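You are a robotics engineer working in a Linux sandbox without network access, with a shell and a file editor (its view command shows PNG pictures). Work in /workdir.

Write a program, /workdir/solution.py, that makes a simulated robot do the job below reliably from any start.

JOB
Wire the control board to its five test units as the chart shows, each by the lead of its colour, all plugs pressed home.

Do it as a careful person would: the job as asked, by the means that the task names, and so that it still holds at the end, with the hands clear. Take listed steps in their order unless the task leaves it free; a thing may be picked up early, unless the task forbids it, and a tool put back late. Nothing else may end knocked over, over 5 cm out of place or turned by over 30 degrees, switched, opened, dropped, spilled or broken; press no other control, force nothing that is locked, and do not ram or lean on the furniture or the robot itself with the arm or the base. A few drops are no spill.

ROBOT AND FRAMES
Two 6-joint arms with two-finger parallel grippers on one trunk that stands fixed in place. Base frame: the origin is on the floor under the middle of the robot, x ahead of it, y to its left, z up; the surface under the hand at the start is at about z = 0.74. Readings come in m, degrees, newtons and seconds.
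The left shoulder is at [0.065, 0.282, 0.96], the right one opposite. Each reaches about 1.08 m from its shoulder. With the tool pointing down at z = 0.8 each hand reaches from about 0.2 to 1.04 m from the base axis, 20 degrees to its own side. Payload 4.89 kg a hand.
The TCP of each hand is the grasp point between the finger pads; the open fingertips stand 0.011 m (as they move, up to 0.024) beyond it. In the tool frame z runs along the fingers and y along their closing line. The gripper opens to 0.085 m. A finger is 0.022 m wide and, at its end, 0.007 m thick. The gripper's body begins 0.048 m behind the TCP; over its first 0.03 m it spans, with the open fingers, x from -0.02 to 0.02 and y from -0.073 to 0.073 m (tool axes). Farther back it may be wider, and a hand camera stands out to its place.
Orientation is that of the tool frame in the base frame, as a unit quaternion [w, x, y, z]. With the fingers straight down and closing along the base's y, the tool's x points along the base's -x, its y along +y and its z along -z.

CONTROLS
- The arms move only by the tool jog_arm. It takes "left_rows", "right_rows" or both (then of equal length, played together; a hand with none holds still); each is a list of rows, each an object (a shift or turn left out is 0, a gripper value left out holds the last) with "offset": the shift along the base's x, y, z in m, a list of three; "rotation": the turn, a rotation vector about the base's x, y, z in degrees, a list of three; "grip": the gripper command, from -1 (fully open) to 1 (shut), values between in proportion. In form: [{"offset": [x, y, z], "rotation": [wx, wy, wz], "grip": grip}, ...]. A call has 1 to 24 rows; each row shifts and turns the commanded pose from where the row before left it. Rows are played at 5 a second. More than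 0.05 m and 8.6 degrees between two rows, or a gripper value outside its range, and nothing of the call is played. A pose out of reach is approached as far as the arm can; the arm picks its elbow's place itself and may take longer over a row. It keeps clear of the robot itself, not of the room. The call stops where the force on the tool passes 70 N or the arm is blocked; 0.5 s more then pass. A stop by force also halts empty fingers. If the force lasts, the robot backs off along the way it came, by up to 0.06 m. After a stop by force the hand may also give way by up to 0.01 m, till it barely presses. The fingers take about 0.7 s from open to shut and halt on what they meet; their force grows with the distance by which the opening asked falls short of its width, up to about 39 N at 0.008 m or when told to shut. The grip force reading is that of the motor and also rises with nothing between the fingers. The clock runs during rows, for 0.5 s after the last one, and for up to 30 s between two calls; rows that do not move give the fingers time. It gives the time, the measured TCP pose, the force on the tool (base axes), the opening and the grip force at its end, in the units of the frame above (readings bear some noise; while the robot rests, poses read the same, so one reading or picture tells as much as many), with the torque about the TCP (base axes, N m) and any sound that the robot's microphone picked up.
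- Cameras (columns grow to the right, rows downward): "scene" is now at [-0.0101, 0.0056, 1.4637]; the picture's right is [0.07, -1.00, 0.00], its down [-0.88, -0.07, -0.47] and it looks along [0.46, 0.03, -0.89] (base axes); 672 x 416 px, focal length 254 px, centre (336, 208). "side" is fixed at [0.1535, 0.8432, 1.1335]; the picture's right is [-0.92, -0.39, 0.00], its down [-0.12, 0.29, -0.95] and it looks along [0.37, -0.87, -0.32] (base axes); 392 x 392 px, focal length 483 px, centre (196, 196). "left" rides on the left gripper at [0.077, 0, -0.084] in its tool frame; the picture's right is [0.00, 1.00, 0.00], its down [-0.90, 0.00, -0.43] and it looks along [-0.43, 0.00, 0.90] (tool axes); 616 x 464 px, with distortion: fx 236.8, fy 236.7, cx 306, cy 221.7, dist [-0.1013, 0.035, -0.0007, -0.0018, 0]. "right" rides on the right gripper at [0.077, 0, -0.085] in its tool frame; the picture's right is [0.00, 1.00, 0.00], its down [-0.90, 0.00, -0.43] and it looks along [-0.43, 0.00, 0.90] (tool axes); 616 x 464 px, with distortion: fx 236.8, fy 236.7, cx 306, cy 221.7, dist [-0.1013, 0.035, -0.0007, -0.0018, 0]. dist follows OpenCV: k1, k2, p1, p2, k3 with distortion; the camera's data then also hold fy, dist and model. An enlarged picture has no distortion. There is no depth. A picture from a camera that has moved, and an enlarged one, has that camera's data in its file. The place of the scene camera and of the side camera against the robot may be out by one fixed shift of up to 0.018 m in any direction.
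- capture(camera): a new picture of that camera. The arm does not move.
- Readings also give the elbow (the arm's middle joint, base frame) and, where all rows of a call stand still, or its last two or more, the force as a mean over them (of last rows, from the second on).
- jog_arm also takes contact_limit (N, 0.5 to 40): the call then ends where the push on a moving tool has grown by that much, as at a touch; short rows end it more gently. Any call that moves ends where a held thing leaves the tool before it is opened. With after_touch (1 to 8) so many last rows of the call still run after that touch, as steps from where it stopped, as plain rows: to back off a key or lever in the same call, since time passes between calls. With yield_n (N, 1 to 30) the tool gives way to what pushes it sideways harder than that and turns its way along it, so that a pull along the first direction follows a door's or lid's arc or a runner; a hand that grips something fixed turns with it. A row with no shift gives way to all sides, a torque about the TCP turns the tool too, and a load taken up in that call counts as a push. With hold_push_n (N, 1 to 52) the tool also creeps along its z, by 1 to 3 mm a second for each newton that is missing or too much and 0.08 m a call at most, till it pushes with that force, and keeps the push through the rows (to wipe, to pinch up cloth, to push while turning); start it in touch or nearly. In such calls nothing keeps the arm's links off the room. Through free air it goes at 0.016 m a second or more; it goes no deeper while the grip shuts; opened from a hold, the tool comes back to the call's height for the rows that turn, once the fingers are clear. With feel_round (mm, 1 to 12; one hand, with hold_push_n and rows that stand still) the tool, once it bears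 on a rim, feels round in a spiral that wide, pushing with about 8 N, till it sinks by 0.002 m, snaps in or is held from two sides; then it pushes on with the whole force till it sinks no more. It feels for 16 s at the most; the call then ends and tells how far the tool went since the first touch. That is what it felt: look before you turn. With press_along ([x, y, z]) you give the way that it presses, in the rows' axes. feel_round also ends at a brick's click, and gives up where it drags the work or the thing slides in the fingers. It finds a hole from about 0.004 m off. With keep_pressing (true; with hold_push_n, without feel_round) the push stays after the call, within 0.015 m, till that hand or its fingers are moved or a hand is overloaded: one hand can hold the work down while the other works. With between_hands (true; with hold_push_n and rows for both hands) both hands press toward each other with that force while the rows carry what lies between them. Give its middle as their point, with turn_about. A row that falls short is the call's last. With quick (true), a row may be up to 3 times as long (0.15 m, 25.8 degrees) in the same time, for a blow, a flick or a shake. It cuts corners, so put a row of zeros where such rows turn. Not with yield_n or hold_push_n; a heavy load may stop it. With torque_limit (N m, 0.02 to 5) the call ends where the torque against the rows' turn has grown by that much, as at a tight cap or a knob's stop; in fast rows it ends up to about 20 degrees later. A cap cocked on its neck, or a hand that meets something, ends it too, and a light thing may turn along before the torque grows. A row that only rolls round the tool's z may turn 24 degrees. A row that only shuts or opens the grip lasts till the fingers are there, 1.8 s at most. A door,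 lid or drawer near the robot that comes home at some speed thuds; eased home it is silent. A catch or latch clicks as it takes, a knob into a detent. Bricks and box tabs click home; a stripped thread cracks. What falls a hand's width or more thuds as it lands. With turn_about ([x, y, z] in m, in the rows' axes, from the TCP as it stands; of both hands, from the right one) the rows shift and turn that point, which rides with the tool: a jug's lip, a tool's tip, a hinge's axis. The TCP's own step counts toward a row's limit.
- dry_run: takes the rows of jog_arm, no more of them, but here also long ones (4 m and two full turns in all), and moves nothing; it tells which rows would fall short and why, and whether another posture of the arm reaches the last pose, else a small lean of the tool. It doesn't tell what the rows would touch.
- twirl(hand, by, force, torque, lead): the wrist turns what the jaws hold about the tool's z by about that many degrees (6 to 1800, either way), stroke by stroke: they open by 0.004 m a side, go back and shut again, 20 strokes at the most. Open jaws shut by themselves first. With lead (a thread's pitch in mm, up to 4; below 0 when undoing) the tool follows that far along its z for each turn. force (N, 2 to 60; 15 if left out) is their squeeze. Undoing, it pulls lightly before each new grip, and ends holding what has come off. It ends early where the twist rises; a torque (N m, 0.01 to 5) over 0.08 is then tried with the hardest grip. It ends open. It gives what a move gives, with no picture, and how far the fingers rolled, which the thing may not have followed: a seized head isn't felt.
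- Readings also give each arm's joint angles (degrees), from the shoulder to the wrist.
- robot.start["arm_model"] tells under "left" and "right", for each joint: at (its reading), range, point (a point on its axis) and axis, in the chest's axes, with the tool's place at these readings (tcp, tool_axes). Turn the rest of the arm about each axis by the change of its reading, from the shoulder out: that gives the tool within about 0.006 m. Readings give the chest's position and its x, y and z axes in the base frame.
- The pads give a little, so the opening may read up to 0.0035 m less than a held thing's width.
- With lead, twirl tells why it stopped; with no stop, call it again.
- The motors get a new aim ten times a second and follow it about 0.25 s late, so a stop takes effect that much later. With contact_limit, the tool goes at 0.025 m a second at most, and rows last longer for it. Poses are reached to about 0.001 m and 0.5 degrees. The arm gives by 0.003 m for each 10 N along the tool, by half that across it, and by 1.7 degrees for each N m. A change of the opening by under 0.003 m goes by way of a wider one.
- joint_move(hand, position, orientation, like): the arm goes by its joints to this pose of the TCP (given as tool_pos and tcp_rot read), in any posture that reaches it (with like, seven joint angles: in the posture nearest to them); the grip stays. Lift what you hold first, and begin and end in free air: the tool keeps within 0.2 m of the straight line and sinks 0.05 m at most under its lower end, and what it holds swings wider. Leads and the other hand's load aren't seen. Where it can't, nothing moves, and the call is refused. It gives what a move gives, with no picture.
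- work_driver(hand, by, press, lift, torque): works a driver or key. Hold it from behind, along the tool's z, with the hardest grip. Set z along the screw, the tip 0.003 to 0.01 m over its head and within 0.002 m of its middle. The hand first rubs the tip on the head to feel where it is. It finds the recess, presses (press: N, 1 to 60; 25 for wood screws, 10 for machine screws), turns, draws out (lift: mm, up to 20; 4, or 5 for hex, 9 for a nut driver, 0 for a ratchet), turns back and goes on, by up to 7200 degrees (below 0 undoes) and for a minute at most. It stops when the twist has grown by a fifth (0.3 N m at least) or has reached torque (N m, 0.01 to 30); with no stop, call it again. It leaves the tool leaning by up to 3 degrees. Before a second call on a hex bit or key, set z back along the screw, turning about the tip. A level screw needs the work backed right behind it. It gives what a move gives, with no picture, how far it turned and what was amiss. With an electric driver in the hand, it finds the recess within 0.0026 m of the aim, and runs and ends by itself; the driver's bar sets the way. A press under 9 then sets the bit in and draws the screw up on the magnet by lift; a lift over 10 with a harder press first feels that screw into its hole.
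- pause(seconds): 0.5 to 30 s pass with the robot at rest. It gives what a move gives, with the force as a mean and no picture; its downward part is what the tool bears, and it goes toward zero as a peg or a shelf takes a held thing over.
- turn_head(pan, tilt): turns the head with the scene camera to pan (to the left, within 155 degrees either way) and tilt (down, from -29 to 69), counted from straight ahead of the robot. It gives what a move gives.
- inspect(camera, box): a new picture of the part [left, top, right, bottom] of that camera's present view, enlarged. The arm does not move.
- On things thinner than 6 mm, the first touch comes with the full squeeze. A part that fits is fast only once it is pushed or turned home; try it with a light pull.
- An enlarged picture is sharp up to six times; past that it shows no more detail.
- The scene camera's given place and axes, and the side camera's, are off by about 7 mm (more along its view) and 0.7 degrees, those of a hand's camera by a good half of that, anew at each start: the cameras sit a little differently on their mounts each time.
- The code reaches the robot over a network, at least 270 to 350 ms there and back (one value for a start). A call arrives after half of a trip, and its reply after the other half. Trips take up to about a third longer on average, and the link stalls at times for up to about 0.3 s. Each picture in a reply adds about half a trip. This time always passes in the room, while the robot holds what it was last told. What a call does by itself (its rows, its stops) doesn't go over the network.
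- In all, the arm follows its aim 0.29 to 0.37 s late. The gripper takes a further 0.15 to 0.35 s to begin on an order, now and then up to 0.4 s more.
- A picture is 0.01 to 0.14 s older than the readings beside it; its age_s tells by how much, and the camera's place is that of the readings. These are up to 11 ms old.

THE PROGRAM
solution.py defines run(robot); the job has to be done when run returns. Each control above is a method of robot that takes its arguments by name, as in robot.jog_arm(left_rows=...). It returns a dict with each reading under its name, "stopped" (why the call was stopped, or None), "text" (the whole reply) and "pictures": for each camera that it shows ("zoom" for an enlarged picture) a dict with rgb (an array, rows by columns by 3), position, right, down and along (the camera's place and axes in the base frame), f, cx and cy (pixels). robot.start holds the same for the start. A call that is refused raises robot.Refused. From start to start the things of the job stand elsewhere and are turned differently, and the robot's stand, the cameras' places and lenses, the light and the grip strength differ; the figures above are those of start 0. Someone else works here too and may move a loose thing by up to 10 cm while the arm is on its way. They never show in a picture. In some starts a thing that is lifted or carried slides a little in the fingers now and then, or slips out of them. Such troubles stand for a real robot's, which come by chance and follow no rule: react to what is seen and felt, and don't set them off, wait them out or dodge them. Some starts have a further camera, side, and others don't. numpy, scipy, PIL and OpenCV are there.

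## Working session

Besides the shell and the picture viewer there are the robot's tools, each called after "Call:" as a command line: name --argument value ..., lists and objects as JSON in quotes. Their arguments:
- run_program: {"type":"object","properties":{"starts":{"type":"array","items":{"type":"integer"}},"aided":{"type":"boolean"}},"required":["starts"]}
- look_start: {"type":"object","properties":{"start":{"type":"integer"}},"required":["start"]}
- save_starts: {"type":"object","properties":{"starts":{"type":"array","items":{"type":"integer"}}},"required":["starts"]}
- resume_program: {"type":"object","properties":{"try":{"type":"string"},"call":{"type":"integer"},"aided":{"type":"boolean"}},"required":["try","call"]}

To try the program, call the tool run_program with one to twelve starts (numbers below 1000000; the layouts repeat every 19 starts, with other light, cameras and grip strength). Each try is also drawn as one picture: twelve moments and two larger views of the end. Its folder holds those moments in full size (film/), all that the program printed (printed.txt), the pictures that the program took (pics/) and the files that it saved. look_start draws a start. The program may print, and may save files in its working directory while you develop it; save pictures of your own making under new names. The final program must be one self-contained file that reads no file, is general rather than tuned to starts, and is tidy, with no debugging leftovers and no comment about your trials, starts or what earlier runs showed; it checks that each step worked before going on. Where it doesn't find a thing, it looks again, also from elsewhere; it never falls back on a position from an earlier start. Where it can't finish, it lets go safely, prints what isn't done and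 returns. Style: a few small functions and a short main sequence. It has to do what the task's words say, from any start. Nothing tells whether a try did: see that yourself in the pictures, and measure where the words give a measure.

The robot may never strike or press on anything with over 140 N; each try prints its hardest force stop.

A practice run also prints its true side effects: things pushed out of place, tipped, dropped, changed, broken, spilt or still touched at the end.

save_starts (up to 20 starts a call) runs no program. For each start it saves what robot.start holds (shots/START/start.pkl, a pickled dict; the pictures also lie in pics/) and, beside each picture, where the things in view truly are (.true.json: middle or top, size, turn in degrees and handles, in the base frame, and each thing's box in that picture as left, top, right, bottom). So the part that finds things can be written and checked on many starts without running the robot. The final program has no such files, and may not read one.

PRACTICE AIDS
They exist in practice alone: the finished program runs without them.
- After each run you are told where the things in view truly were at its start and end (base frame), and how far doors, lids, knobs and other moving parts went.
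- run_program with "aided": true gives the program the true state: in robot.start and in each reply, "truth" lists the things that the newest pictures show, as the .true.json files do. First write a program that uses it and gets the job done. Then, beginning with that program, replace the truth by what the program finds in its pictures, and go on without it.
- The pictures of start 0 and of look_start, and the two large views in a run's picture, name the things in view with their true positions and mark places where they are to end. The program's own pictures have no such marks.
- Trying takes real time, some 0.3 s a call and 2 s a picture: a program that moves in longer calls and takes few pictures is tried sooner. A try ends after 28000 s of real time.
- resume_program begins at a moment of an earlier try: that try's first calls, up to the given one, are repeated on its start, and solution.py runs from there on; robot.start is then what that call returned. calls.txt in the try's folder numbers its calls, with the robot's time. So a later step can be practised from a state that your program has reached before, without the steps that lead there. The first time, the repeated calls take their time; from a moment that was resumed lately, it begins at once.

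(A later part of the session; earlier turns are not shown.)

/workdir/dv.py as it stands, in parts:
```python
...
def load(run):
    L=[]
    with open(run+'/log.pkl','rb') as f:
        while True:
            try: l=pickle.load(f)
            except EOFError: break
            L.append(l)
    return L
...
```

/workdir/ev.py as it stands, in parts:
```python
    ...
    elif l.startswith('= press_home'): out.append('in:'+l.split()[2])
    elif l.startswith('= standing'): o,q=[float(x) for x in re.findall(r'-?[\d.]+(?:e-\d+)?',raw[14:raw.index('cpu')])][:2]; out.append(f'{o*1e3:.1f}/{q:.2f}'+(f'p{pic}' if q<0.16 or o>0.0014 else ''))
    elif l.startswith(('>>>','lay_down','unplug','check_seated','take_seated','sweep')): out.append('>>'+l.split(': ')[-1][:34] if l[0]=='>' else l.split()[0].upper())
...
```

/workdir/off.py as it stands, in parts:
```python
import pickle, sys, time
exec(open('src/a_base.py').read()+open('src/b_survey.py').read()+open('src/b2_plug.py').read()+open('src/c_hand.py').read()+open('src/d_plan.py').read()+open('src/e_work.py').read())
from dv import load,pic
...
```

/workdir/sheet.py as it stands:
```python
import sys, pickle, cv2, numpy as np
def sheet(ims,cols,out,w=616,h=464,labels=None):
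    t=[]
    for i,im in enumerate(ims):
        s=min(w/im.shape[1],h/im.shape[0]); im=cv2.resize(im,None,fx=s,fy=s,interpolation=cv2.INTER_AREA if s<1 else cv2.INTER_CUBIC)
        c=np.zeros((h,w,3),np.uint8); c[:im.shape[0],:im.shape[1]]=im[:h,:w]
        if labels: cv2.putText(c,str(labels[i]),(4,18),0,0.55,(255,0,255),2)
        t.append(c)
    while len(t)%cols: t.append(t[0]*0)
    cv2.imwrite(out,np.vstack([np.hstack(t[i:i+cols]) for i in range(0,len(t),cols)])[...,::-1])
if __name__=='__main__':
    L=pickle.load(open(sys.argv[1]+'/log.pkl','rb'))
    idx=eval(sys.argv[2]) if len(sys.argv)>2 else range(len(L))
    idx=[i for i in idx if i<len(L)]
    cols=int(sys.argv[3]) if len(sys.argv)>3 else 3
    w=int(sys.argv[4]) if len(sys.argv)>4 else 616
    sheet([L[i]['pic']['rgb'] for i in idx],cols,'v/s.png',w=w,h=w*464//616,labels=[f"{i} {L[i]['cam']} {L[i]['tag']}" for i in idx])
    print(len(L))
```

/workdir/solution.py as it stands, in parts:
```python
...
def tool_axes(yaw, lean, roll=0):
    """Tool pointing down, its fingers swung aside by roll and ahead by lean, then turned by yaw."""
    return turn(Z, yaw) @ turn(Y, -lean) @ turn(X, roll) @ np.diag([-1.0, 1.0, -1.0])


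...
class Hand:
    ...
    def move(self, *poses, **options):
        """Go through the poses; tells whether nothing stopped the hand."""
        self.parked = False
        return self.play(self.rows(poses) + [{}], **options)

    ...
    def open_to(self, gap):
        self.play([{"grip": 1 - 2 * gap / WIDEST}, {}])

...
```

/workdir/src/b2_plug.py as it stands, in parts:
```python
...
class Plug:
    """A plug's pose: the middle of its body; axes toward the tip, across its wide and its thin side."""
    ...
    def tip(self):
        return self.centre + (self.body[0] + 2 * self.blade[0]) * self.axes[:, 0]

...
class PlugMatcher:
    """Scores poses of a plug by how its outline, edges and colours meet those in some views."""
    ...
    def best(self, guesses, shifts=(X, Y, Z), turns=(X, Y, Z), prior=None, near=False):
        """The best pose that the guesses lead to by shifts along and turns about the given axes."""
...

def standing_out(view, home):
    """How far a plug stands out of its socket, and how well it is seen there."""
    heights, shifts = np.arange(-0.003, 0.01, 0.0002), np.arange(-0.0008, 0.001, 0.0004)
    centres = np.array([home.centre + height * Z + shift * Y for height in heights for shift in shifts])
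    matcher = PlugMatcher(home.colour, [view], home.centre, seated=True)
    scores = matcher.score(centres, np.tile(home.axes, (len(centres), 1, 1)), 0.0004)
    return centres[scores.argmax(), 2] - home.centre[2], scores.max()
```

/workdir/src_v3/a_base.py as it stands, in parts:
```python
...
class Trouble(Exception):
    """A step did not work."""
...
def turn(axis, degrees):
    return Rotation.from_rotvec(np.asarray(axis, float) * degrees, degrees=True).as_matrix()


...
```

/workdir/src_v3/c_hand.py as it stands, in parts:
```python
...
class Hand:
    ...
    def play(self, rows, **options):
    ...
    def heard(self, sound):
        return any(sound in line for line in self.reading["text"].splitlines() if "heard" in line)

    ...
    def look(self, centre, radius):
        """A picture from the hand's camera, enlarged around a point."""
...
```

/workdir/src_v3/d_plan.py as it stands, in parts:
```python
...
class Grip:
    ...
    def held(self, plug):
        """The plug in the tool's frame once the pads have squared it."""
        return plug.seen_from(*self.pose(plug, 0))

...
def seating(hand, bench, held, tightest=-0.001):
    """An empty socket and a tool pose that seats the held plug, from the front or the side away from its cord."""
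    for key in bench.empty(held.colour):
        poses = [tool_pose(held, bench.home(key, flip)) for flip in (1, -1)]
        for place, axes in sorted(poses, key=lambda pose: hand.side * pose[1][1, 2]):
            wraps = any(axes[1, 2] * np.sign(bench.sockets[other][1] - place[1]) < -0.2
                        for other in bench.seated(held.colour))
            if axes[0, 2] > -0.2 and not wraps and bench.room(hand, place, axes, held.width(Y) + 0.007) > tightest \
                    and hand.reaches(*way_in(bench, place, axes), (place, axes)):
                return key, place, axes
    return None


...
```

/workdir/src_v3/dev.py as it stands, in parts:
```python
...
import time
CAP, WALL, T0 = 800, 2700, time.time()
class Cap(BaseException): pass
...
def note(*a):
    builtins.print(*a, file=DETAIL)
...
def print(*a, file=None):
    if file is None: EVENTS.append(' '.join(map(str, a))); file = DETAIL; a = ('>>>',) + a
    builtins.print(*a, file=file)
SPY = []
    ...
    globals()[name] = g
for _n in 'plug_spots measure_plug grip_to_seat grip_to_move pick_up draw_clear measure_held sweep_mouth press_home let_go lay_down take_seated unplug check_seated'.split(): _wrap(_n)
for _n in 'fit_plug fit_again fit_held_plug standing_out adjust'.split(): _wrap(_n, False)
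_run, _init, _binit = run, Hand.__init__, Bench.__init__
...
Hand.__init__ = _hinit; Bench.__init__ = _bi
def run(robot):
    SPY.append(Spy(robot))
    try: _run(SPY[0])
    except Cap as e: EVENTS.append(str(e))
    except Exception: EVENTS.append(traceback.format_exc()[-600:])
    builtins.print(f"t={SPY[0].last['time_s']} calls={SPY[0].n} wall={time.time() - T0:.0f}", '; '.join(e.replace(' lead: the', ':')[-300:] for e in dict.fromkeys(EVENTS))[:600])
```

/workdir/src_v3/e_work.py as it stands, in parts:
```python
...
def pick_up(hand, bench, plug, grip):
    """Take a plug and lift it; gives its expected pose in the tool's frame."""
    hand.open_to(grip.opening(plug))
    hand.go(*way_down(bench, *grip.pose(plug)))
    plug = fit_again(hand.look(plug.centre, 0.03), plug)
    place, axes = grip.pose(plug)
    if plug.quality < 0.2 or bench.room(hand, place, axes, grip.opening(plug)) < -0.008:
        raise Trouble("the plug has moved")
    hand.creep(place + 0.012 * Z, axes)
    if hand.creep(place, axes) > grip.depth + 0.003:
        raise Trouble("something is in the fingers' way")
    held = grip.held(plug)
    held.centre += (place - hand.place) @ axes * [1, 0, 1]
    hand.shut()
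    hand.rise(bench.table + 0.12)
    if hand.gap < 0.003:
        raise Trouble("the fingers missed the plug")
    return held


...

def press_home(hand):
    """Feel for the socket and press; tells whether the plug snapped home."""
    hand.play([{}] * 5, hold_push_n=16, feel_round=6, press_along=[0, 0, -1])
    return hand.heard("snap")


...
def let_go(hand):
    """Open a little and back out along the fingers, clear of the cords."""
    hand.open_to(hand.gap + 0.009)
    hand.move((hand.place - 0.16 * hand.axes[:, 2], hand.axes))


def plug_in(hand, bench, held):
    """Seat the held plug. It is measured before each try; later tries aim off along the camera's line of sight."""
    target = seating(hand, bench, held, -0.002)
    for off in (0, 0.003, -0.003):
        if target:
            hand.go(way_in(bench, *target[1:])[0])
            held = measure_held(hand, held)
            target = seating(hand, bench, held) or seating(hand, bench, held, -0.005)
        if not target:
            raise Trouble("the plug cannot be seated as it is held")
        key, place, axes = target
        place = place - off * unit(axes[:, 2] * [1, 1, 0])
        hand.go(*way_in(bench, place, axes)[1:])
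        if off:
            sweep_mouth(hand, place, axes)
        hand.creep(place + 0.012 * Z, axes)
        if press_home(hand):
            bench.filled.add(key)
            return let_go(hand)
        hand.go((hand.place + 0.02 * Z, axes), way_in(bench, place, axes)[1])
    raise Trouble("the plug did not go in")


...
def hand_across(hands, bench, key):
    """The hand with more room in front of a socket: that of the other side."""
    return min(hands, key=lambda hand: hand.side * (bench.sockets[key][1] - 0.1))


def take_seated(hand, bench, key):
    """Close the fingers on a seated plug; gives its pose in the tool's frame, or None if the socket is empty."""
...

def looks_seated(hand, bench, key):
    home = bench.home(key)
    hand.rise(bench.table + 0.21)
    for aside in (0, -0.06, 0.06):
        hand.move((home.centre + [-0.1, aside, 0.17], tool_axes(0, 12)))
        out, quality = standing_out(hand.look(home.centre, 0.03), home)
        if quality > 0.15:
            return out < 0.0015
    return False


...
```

Call:
resume_program --try "013_start12" --call 74 --aided true

```text
start 12: the program ran to its end; ended at 153 s after 14 calls; force stops 0; side effects: none; picture: runs/017_start12/film.png
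truly, at the start (base frame, m): brown lead middle [0.313, -0.11, 0.747]; brown plug middle [0.309, -0.003, 0.747], turned -10.0 degrees; brown plug middle [0.356, -0.011, 0.747], turned -10.0 degrees; red lead middle [0.304, -0.254, 0.743]; red plug middle [0.294, -0.145, 0.746], turned -8.0 degrees; red plug middle [0.342, -0.152, 0.746], turned -8.0 degrees; yellow lead middle [0.321, 0.229, 0.743]; yellow plug middle [0.313, 0.337, 0.746], turned -8.0 degrees; yellow plug middle [0.36, 0.33, 0.746], turned -9.0 degrees; white lead middle [0.352, 0.042, 0.744]; white plug middle [0.322, 0.092, 0.746], turned 19.0 degrees; white plug middle [0.368, 0.108, 0.746], turned 19.0 degrees; blue lead middle [0.229, -0.107, 0.743]; blue plug middle [0.225, 0.002, 0.746], turned -11.0 degrees; blue plug middle [0.272, -0.007, 0.746], turned -11.0 degrees; wiring chart middle [0.723, -0.007, 0.873], turned -91.0 degrees
truly, at the end (base frame, m): brown lead middle [0.377, -0.013, 0.771]; brown plug middle [0.303, -0.087, 0.749], turned 115.0 degrees; brown plug middle [0.255, 0.01, 0.749], turned 89.0 degrees; red lead middle [0.422, -0.002, 0.786]; red plug middle [0.451, 0.022, 0.791], turned 90.0 degrees; red plug middle [0.368, -0.117, 0.747], turned 180.0 degrees; yellow lead middle [0.321, 0.229, 0.743]; yellow plug middle [0.313, 0.337, 0.746], turned -8.0 degrees; yellow plug middle [0.36, 0.33, 0.746], turned -9.0 degrees; white lead middle [0.351, 0.042, 0.744]; white plug middle [0.322, 0.092, 0.746], turned 19.0 degrees; white plug middle [0.368, 0.108, 0.746], turned 19.0 degrees; blue lead middle [0.229, -0.107, 0.743]; blue plug middle [0.222, 0.002, 0.746], turned -9.0 degrees; blue plug middle [0.273, -0.007, 0.746], turned -13.0 degrees; wiring chart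 middle [0.723, -0.007, 0.873], turned -91.0 degrees
start 135.9 [0.4306, 0.0205, 0.8072] [ 0.5 41.1 -0.4] [-0.2, 0.2, 2.0] [([0.449, 0.02, 0.791], [0.77, 0.813], 3)] stopped in row 5 (left hand): it sank and bears again, or is held from two sides; the commanded pose is now the measured one 
straight 137.7 [0.4319, 0.0201, 0.8079] [ 0.2 39.2  0. ] [-1.1, -0.1, 4.5] [([0.45, 0.02, 0.791], [0.77, 0.812], 1)] None 
push 140.4 [0.4318, 0.0203, 0.8051] [ 0.5 40.  -0.4] [-0.8, 4.0, 26.6] [([0.449, 0.02, 0.789], [0.767, 0.81], 2)] None ['heard: snap']
ease 142.7 [0.4323, 0.0203, 0.8056] [ 0.2 39.  -0.3] [0.9, 0.1, 3.7] [([0.45, 0.02, 0.789], [0.768, 0.81], 1)] None 
open 145.8 [0.4322, 0.0206, 0.806] [ 0.1 38.9 -0.3] [-0.6, -0.6, 1.1] [([0.451, 0.022, 0.791], [0.769, 0.812], 6)] None 
back 147.6 [0.4136, 0.0213, 0.8276] [ 0.1 38.9 -0.3] [-0.1, 0.2, 0.2] [([0.451, 0.022, 0.791], [0.769, 0.812], 6)] None 
far 152.2 [0.3293, 0.019, 0.8527] [-0.   5.   0.2] [0.0, 0.4, 0.4] [([0.451, 0.022, 0.791], [0.769, 0.812], 6)] None
```

```bash
cd /workdir && ls runs/017_start12/pics | head -20; python3 - <<'E'
import glob,cv2
from sheet import sheet
fs=sorted(glob.glob('runs/017_start12/pics/*zoom*.png'))[-7:]
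sheet([cv2.imread(f)[...,::-1] for f in fs],4,'v/s.png',w=480,h=384,labels=[f[-14:] for f in fs])
E
```

```text
097_zoom.json
097_zoom.png
099_zoom.json
099_zoom.png
102_zoom.json
102_zoom.png
104_zoom.json
104_zoom.png
106_zoom.json
106_zoom.png
108_zoom.json
108_zoom.png
112_zoom.json
112_zoom.png
```

View /workdir/v/s.png

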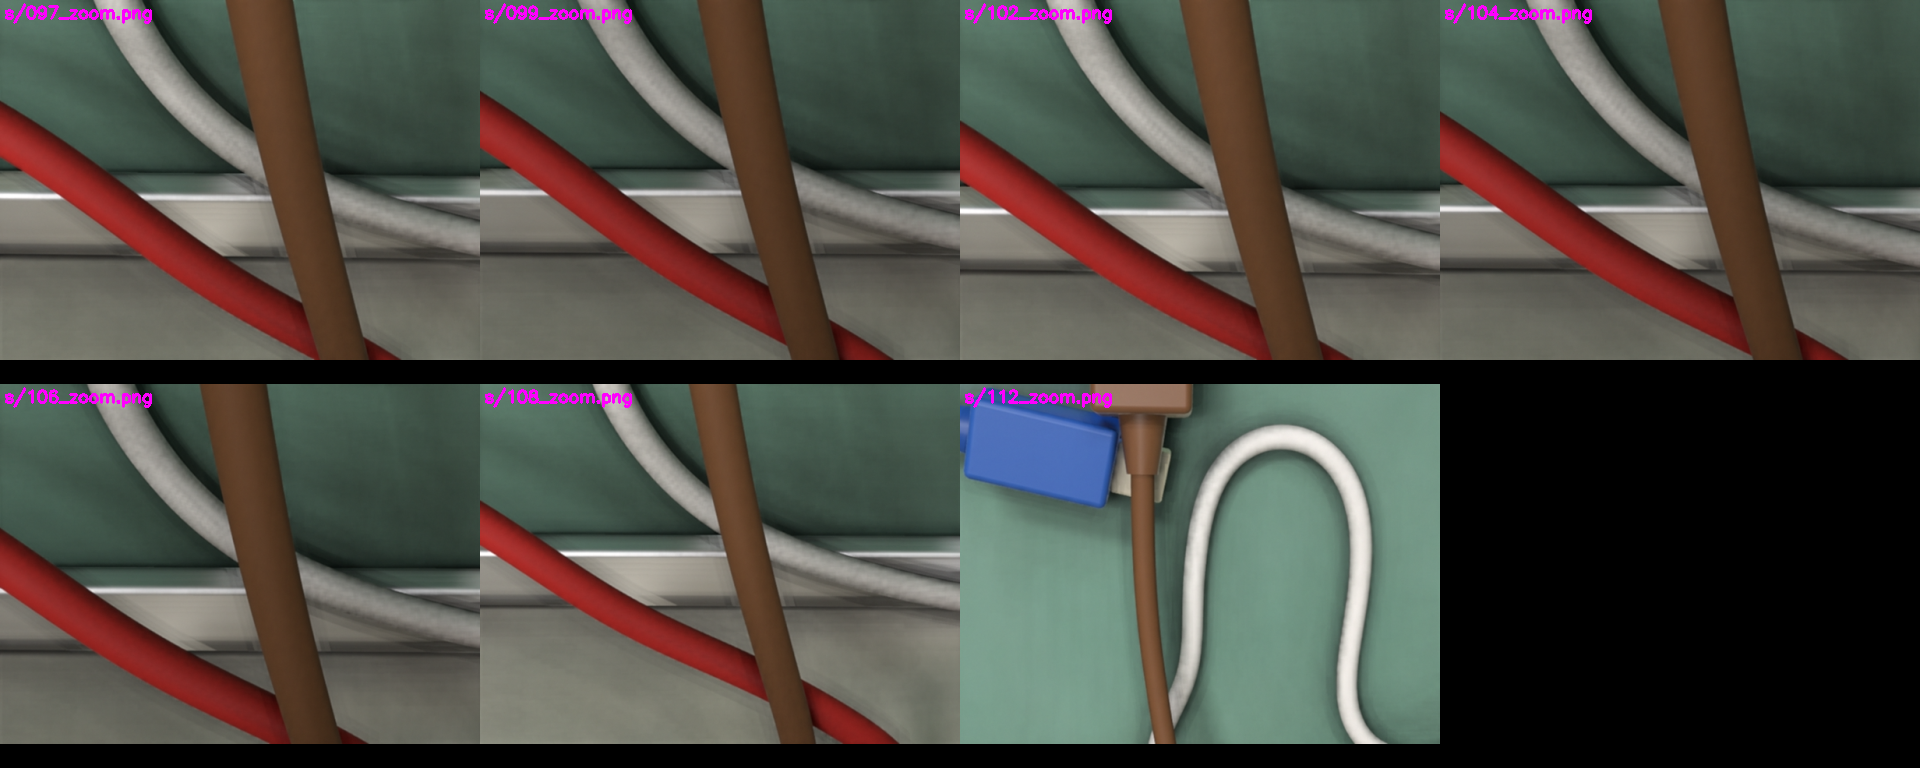

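```bash
cd /workdir && python3 - <<'E'
s=open('solution.py').read()
s+='''    hand.lens = robot.start_lens if False else None
    for box in ([260, 290, 360, 365], [240, 330, 380, 435]):
        robot.inspect(camera="left", box=box)
    hand.move((np.array([0.37, -0.08, 0.87]), tool_axes(50, 5)))
    hand.open_to(0.06)
    robot.inspect(camera="left", box=[240, 270, 380, 375])
'''
open('solution.py','w').write(s)
E
```

```text
(no output)
```

Call:
resume_program --try "013_start12" --call 74

```text
start 12: the program ran to its end; ended at 159 s after 19 calls; force stops 0; side effects: none; picture: runs/018_start12/film.png
truly, at the start (base frame, m): brown lead middle [0.313, -0.11, 0.747]; brown plug middle [0.309, -0.003, 0.747], turned -10.0 degrees; brown plug middle [0.356, -0.011, 0.747], turned -10.0 degrees; red lead middle [0.304, -0.254, 0.743]; red plug middle [0.294, -0.145, 0.746], turned -8.0 degrees; red plug middle [0.342, -0.152, 0.746], turned -8.0 degrees; yellow lead middle [0.321, 0.229, 0.743]; yellow plug middle [0.313, 0.337, 0.746], turned -8.0 degrees; yellow plug middle [0.36, 0.33, 0.746], turned -9.0 degrees; white lead middle [0.352, 0.042, 0.744]; white plug middle [0.322, 0.092, 0.746], turned 19.0 degrees; white plug middle [0.368, 0.108, 0.746], turned 19.0 degrees; blue lead middle [0.229, -0.107, 0.743]; blue plug middle [0.225, 0.002, 0.746], turned -11.0 degrees; blue plug middle [0.272, -0.007, 0.746], turned -11.0 degrees; wiring chart middle [0.723, -0.007, 0.873], turned -91.0 degrees
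truly, at the end (base frame, m): brown lead middle [0.377, -0.012, 0.771]; brown plug middle [0.303, -0.087, 0.749], turned 115.0 degrees; brown plug middle [0.255, 0.01, 0.749], turned 89.0 degrees; red lead middle [0.422, -0.002, 0.786]; red plug middle [0.451, 0.022, 0.791], turned 90.0 degrees; red plug middle [0.368, -0.116, 0.747], turned -179.0 degrees; yellow lead middle [0.321, 0.229, 0.743]; yellow plug middle [0.313, 0.337, 0.746], turned -8.0 degrees; yellow plug middle [0.36, 0.33, 0.746], turned -9.0 degrees; white lead middle [0.351, 0.042, 0.744]; white plug middle [0.322, 0.092, 0.746], turned 19.0 degrees; white plug middle [0.368, 0.108, 0.746], turned 19.0 degrees; blue lead middle [0.229, -0.107, 0.743]; blue plug middle [0.222, 0.002, 0.746], turned -9.0 degrees; blue plug middle [0.273, -0.007, 0.746], turned -13.0 degrees; spares carton middle [0.355, -0.4, 0.75], turned -85.0 degrees
start 135.9 [0.4306, 0.0205, 0.8072] [ 0.5 41.1 -0.4] [-0.2, 0.2, 2.0] [] stopped in row 5 (left hand): it sank and bears again, or is held from two sides; the commanded pose is now the measured one 
straight 137.7 [0.4319, 0.0201, 0.8079] [ 0.2 39.2  0. ] [-1.1, -0.1, 4.5] [] None 
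push 140.4 [0.4318, 0.0202, 0.8051] [ 0.5 40.  -0.4] [-1.0, 4.1, 26.6] [] None ['heard: snap']
ease 142.6 [0.4323, 0.0203, 0.8055] [ 0.2 39.  -0.3] [0.9, 0.1, 3.6] [] None 
open 145.8 [0.4322, 0.0206, 0.806] [ 0.1 38.9 -0.3] [-0.6, -0.5, 1.1] [] None 
back 147.6 [0.4135, 0.0213, 0.8276] [ 0.1 38.9 -0.3] [-0.1, 0.2, 0.2] [] None 
far 152.2 [0.3293, 0.0191, 0.8519] [-0.   5.   0.2] [0.0, 0.4, 0.4] [] None
```

```bash
cd /workdir && python3 - <<'E'
import glob,cv2
from sheet import sheet
fs=sorted(glob.glob('runs/018_start12/pics/*zoom*.png'))[-3:]
sheet([cv2.imread(f)[...,::-1] for f in fs],3,'v/s.png',w=560,h=420,labels=[f[-14:] for f in fs])
E
```

```text
(no output)
```

View /workdir/v/s.png

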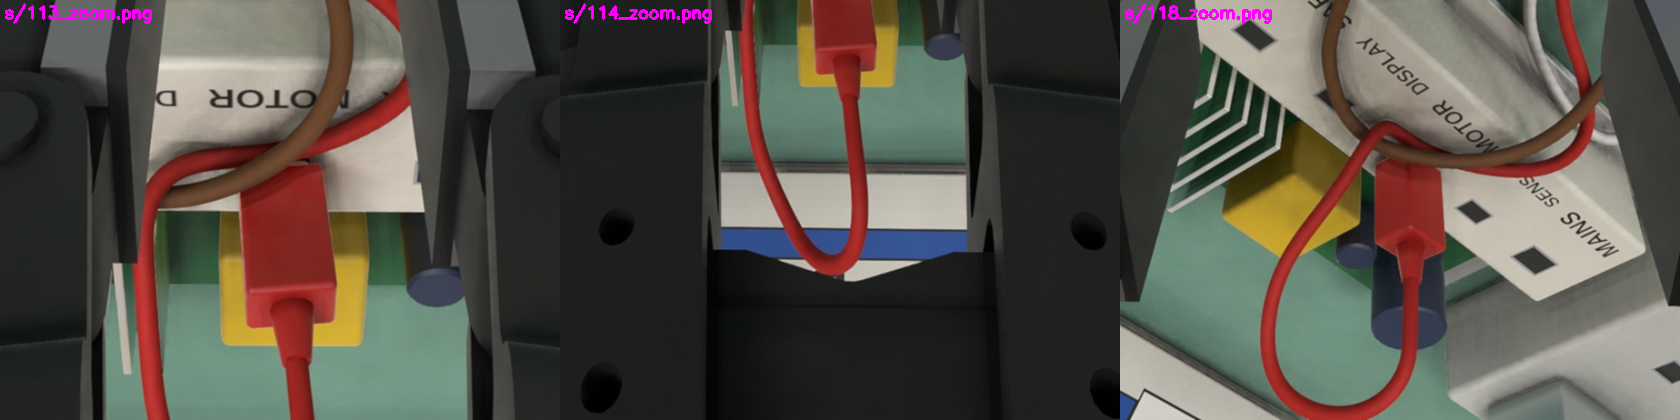

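```bash
cd /workdir && python3 - <<'E'
p='src/e_work.py'; s=open(p).read()
def rep(a,b):
    global s
    assert s.count(a)==1,a
    s=s.replace(a,b)
rep('''def press_home(hand):
    """Feel for the socket and press; tells whether the plug snapped home."""
    hand.play([{}] * 5, hold_push_n=16, feel_round=6, press_along=[0, 0, -1])
    return hand.heard("snap")
''','''def press_firmly(hand):
    """Press the held plug to the bottom of its socket and ease off again."""
    for push in (26, 2):
        hand.play([{}] * 5, hold_push_n=push, press_along=[0, 0, -1])


def press_home(hand, held):
    """Feel for the socket, too gently to snap in over a cord; after the snap set the plug upright and press."""
    upright = hand.axes
    hand.play([{}] * 5, hold_push_n=16, feel_round=6, press_along=[0, 0, -1])
    if not hand.heard("snap"):
        return False
    hand.move((hand.place + (hand.axes - upright) @ held.tip, upright))
    press_firmly(hand)
    return True
''')
rep("        if press_home(hand):\n            bench.filled.add","        if press_home(hand, held):\n            bench.filled.add")
rep('''    if hand.gap < 0.003:
        raise Trouble("the fingers missed the plug")''','''    if hand.gap < 0.003:
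        hand.open_to(0.03)
        raise Trouble("the fingers missed the plug")''')
a=s.index('def looks_seated'); b=s.index('def run(robot)')
s=s[:a]+'''def standing_out(hand, bench, key):
    """How far a seated plug seems to stand out of its socket; not a number if it cannot be made out."""
    home = bench.home(key)
    for yaw in (0, 25, -25):
        place, axes = home.centre + turn(Z, yaw) @ [-0.13, 0, 0.065], tool_axes(yaw, 5)
        above = np.r_[hand.place[:2], max(hand.place[2], bench.table + 0.2)]
        hand.move((above, hand.axes), (place + 0.09 * Z, axes), (place, axes))
        plug = fit_seated_plug(hand.look(home.centre, 0.03), home)
        if plug.quality > 0.3:
            return plug.tip[2] - home.tip[2]
    return np.nan


def doubtful_plugs(hands, bench):
    """The sockets whose plugs are not seen as deep as the others; each hand looks at those on its side."""
    doubtful = {}
    for hand in hands:
        hand.open_to(0.04)
        keys = [key for key in bench.filled if hand.side * (bench.sockets[key][1] - bench.middle + 0.005) > 0]
        keys.sort(key=lambda key: bench.sockets[key][1])
        heights = np.array([standing_out(hand, bench, key) for key in keys])
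        level = np.clip(np.median([0, *heights[~np.isnan(heights)]]), -0.001, 0.001)
        doubtful.update({key: height for key, height in zip(keys, heights) if not height - level < 0.0012})
    return doubtful


def check_seated(hands, bench):
    """Look at each seated plug; feel for those in doubt and press them home again."""
    for key in doubtful_plugs(hands, bench):
        hand = hand_across(hands, bench, key)
        try:
            if take_seated(hand, bench, key):
                press_firmly(hand)
            else:
                bench.filled.discard(key)
            let_go(hand)
        except Trouble as trouble:
            print(f"{key[0]} lead: {trouble}")


'''+s[b:]
open(p,'w').write(s)

p='src/b2_plug.py'; s=open(p).read()
a=s.index('def standing_out')
s=s[:a]+'''def fit_seated_plug(view, home):
    """The pose of a plug whose blade is in its socket, though it may lean and stand out."""
    def prior(centres, frames):
        aside = centres + 0.016 * frames[:, :, 0] - home.centre
        return 0.04 * np.square(aside[:, :2] / [0.0005, 0.001]).sum(1) + 2 * np.square(frames[:, :2, 0]).sum(1)

    guesses = [Plug(home.colour, home.centre + height * Z, home.axes) for height in (-0.001, 0, 0.002, 0.004, 0.007)]
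    return PlugMatcher(home.colour, [view], home.centre, seated=True).best(guesses, turns=[X, Y], prior=prior, near=True)


'''
open(p,'w').write(s)

p='src/d_plan.py'; s=open(p).read()
rep("if axes[0, 2] > -0.2 and not wraps and bench.room","if axes[0, 2] > -0.2 and axes[2, 2] < -0.5 and not wraps and bench.room")
open(p,'w').write(s)

p='src/dev.py'; s=open(p).read()
rep("for _n in 'plug_spots measure_plug",'''def standing_out(hand, bench, key):
    home, res = bench.home(key), []
    for yaw in (0, 25, -25):
        place, axes = home.centre + turn(Z, yaw) @ [-0.13, 0, 0.065], tool_axes(yaw, 5)
        above = np.r_[hand.place[:2], max(hand.place[2], bench.table + 0.2)]
        hand.move((above, hand.axes), (place + 0.09 * Z, axes), (place, axes))
        plug = fit_seated_plug(hand.look(home.centre, 0.03), home)
        if plug.quality > 0.3: res.append(plug.tip[2] - home.tip[2])
    return (res + [np.nan])[0]
_check = check_seated
ROUNDS = []
def check_seated(hands, bench):
    if not ROUNDS and len(bench.filled) == 10:
        ROUNDS.append(1); keys = sorted(bench.filled); rng = np.random.default_rng(SPY[0].n)
        for i in rng.permutation(10)[:4]:
            key = keys[i]; hand = hand_across(hands, bench, key)
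            try:
                if take_seated(hand, bench, key):
                    d = rng.uniform(0.0035, 0.006); note('pull', key, d)
                    hand.play([{'offset': [0, 0, d / 5]}] * 5 + [{}] * 2)
                let_go(hand)
            except Trouble as e: print('pull', key, e)
    _check(hands, bench)
for _n in 'press_firmly doubtful_plugs plug_spots measure_plug''')
rep("fit_held_plug standing_out adjust","fit_held_plug fit_seated_plug adjust")
rep("CAP, WALL, T0 = 800, 2700","CAP, WALL, T0 = 900, 3300")
open(p,'w').write(s)
p='ev.py'; s=open(p).read()
rep("    elif l.startswith('= standing')","    elif l.startswith('= doubtful'): out.append(l[16:])\n    elif l.startswith('= standing')")
open(p,'w').write(s)
E
./build.sh dev.py; python3 - <<'E'
import pickle,numpy as np
W=pickle.load(open('/workdir/runs/013_start10/wiring.pkl','rb'))[0]
print(np.mean([s for p in W.values() for s in p],0), W['red'][0], W['blue'][0])
E
```

```text
1201 ../solution.py
[0.50006896 0.04796265 0.77659886] [0.50007063 0.06996146 0.77662839] [0.50007822 0.03796608 0.77659856]
```

```bash
cd /workdir && sed -i 's/ - bench.middle + 0.005) > 0\]/ - bench.middle) > 0]/' src/e_work.py && ./build.sh dev.py
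```

```text
1201 ../solution.py
```

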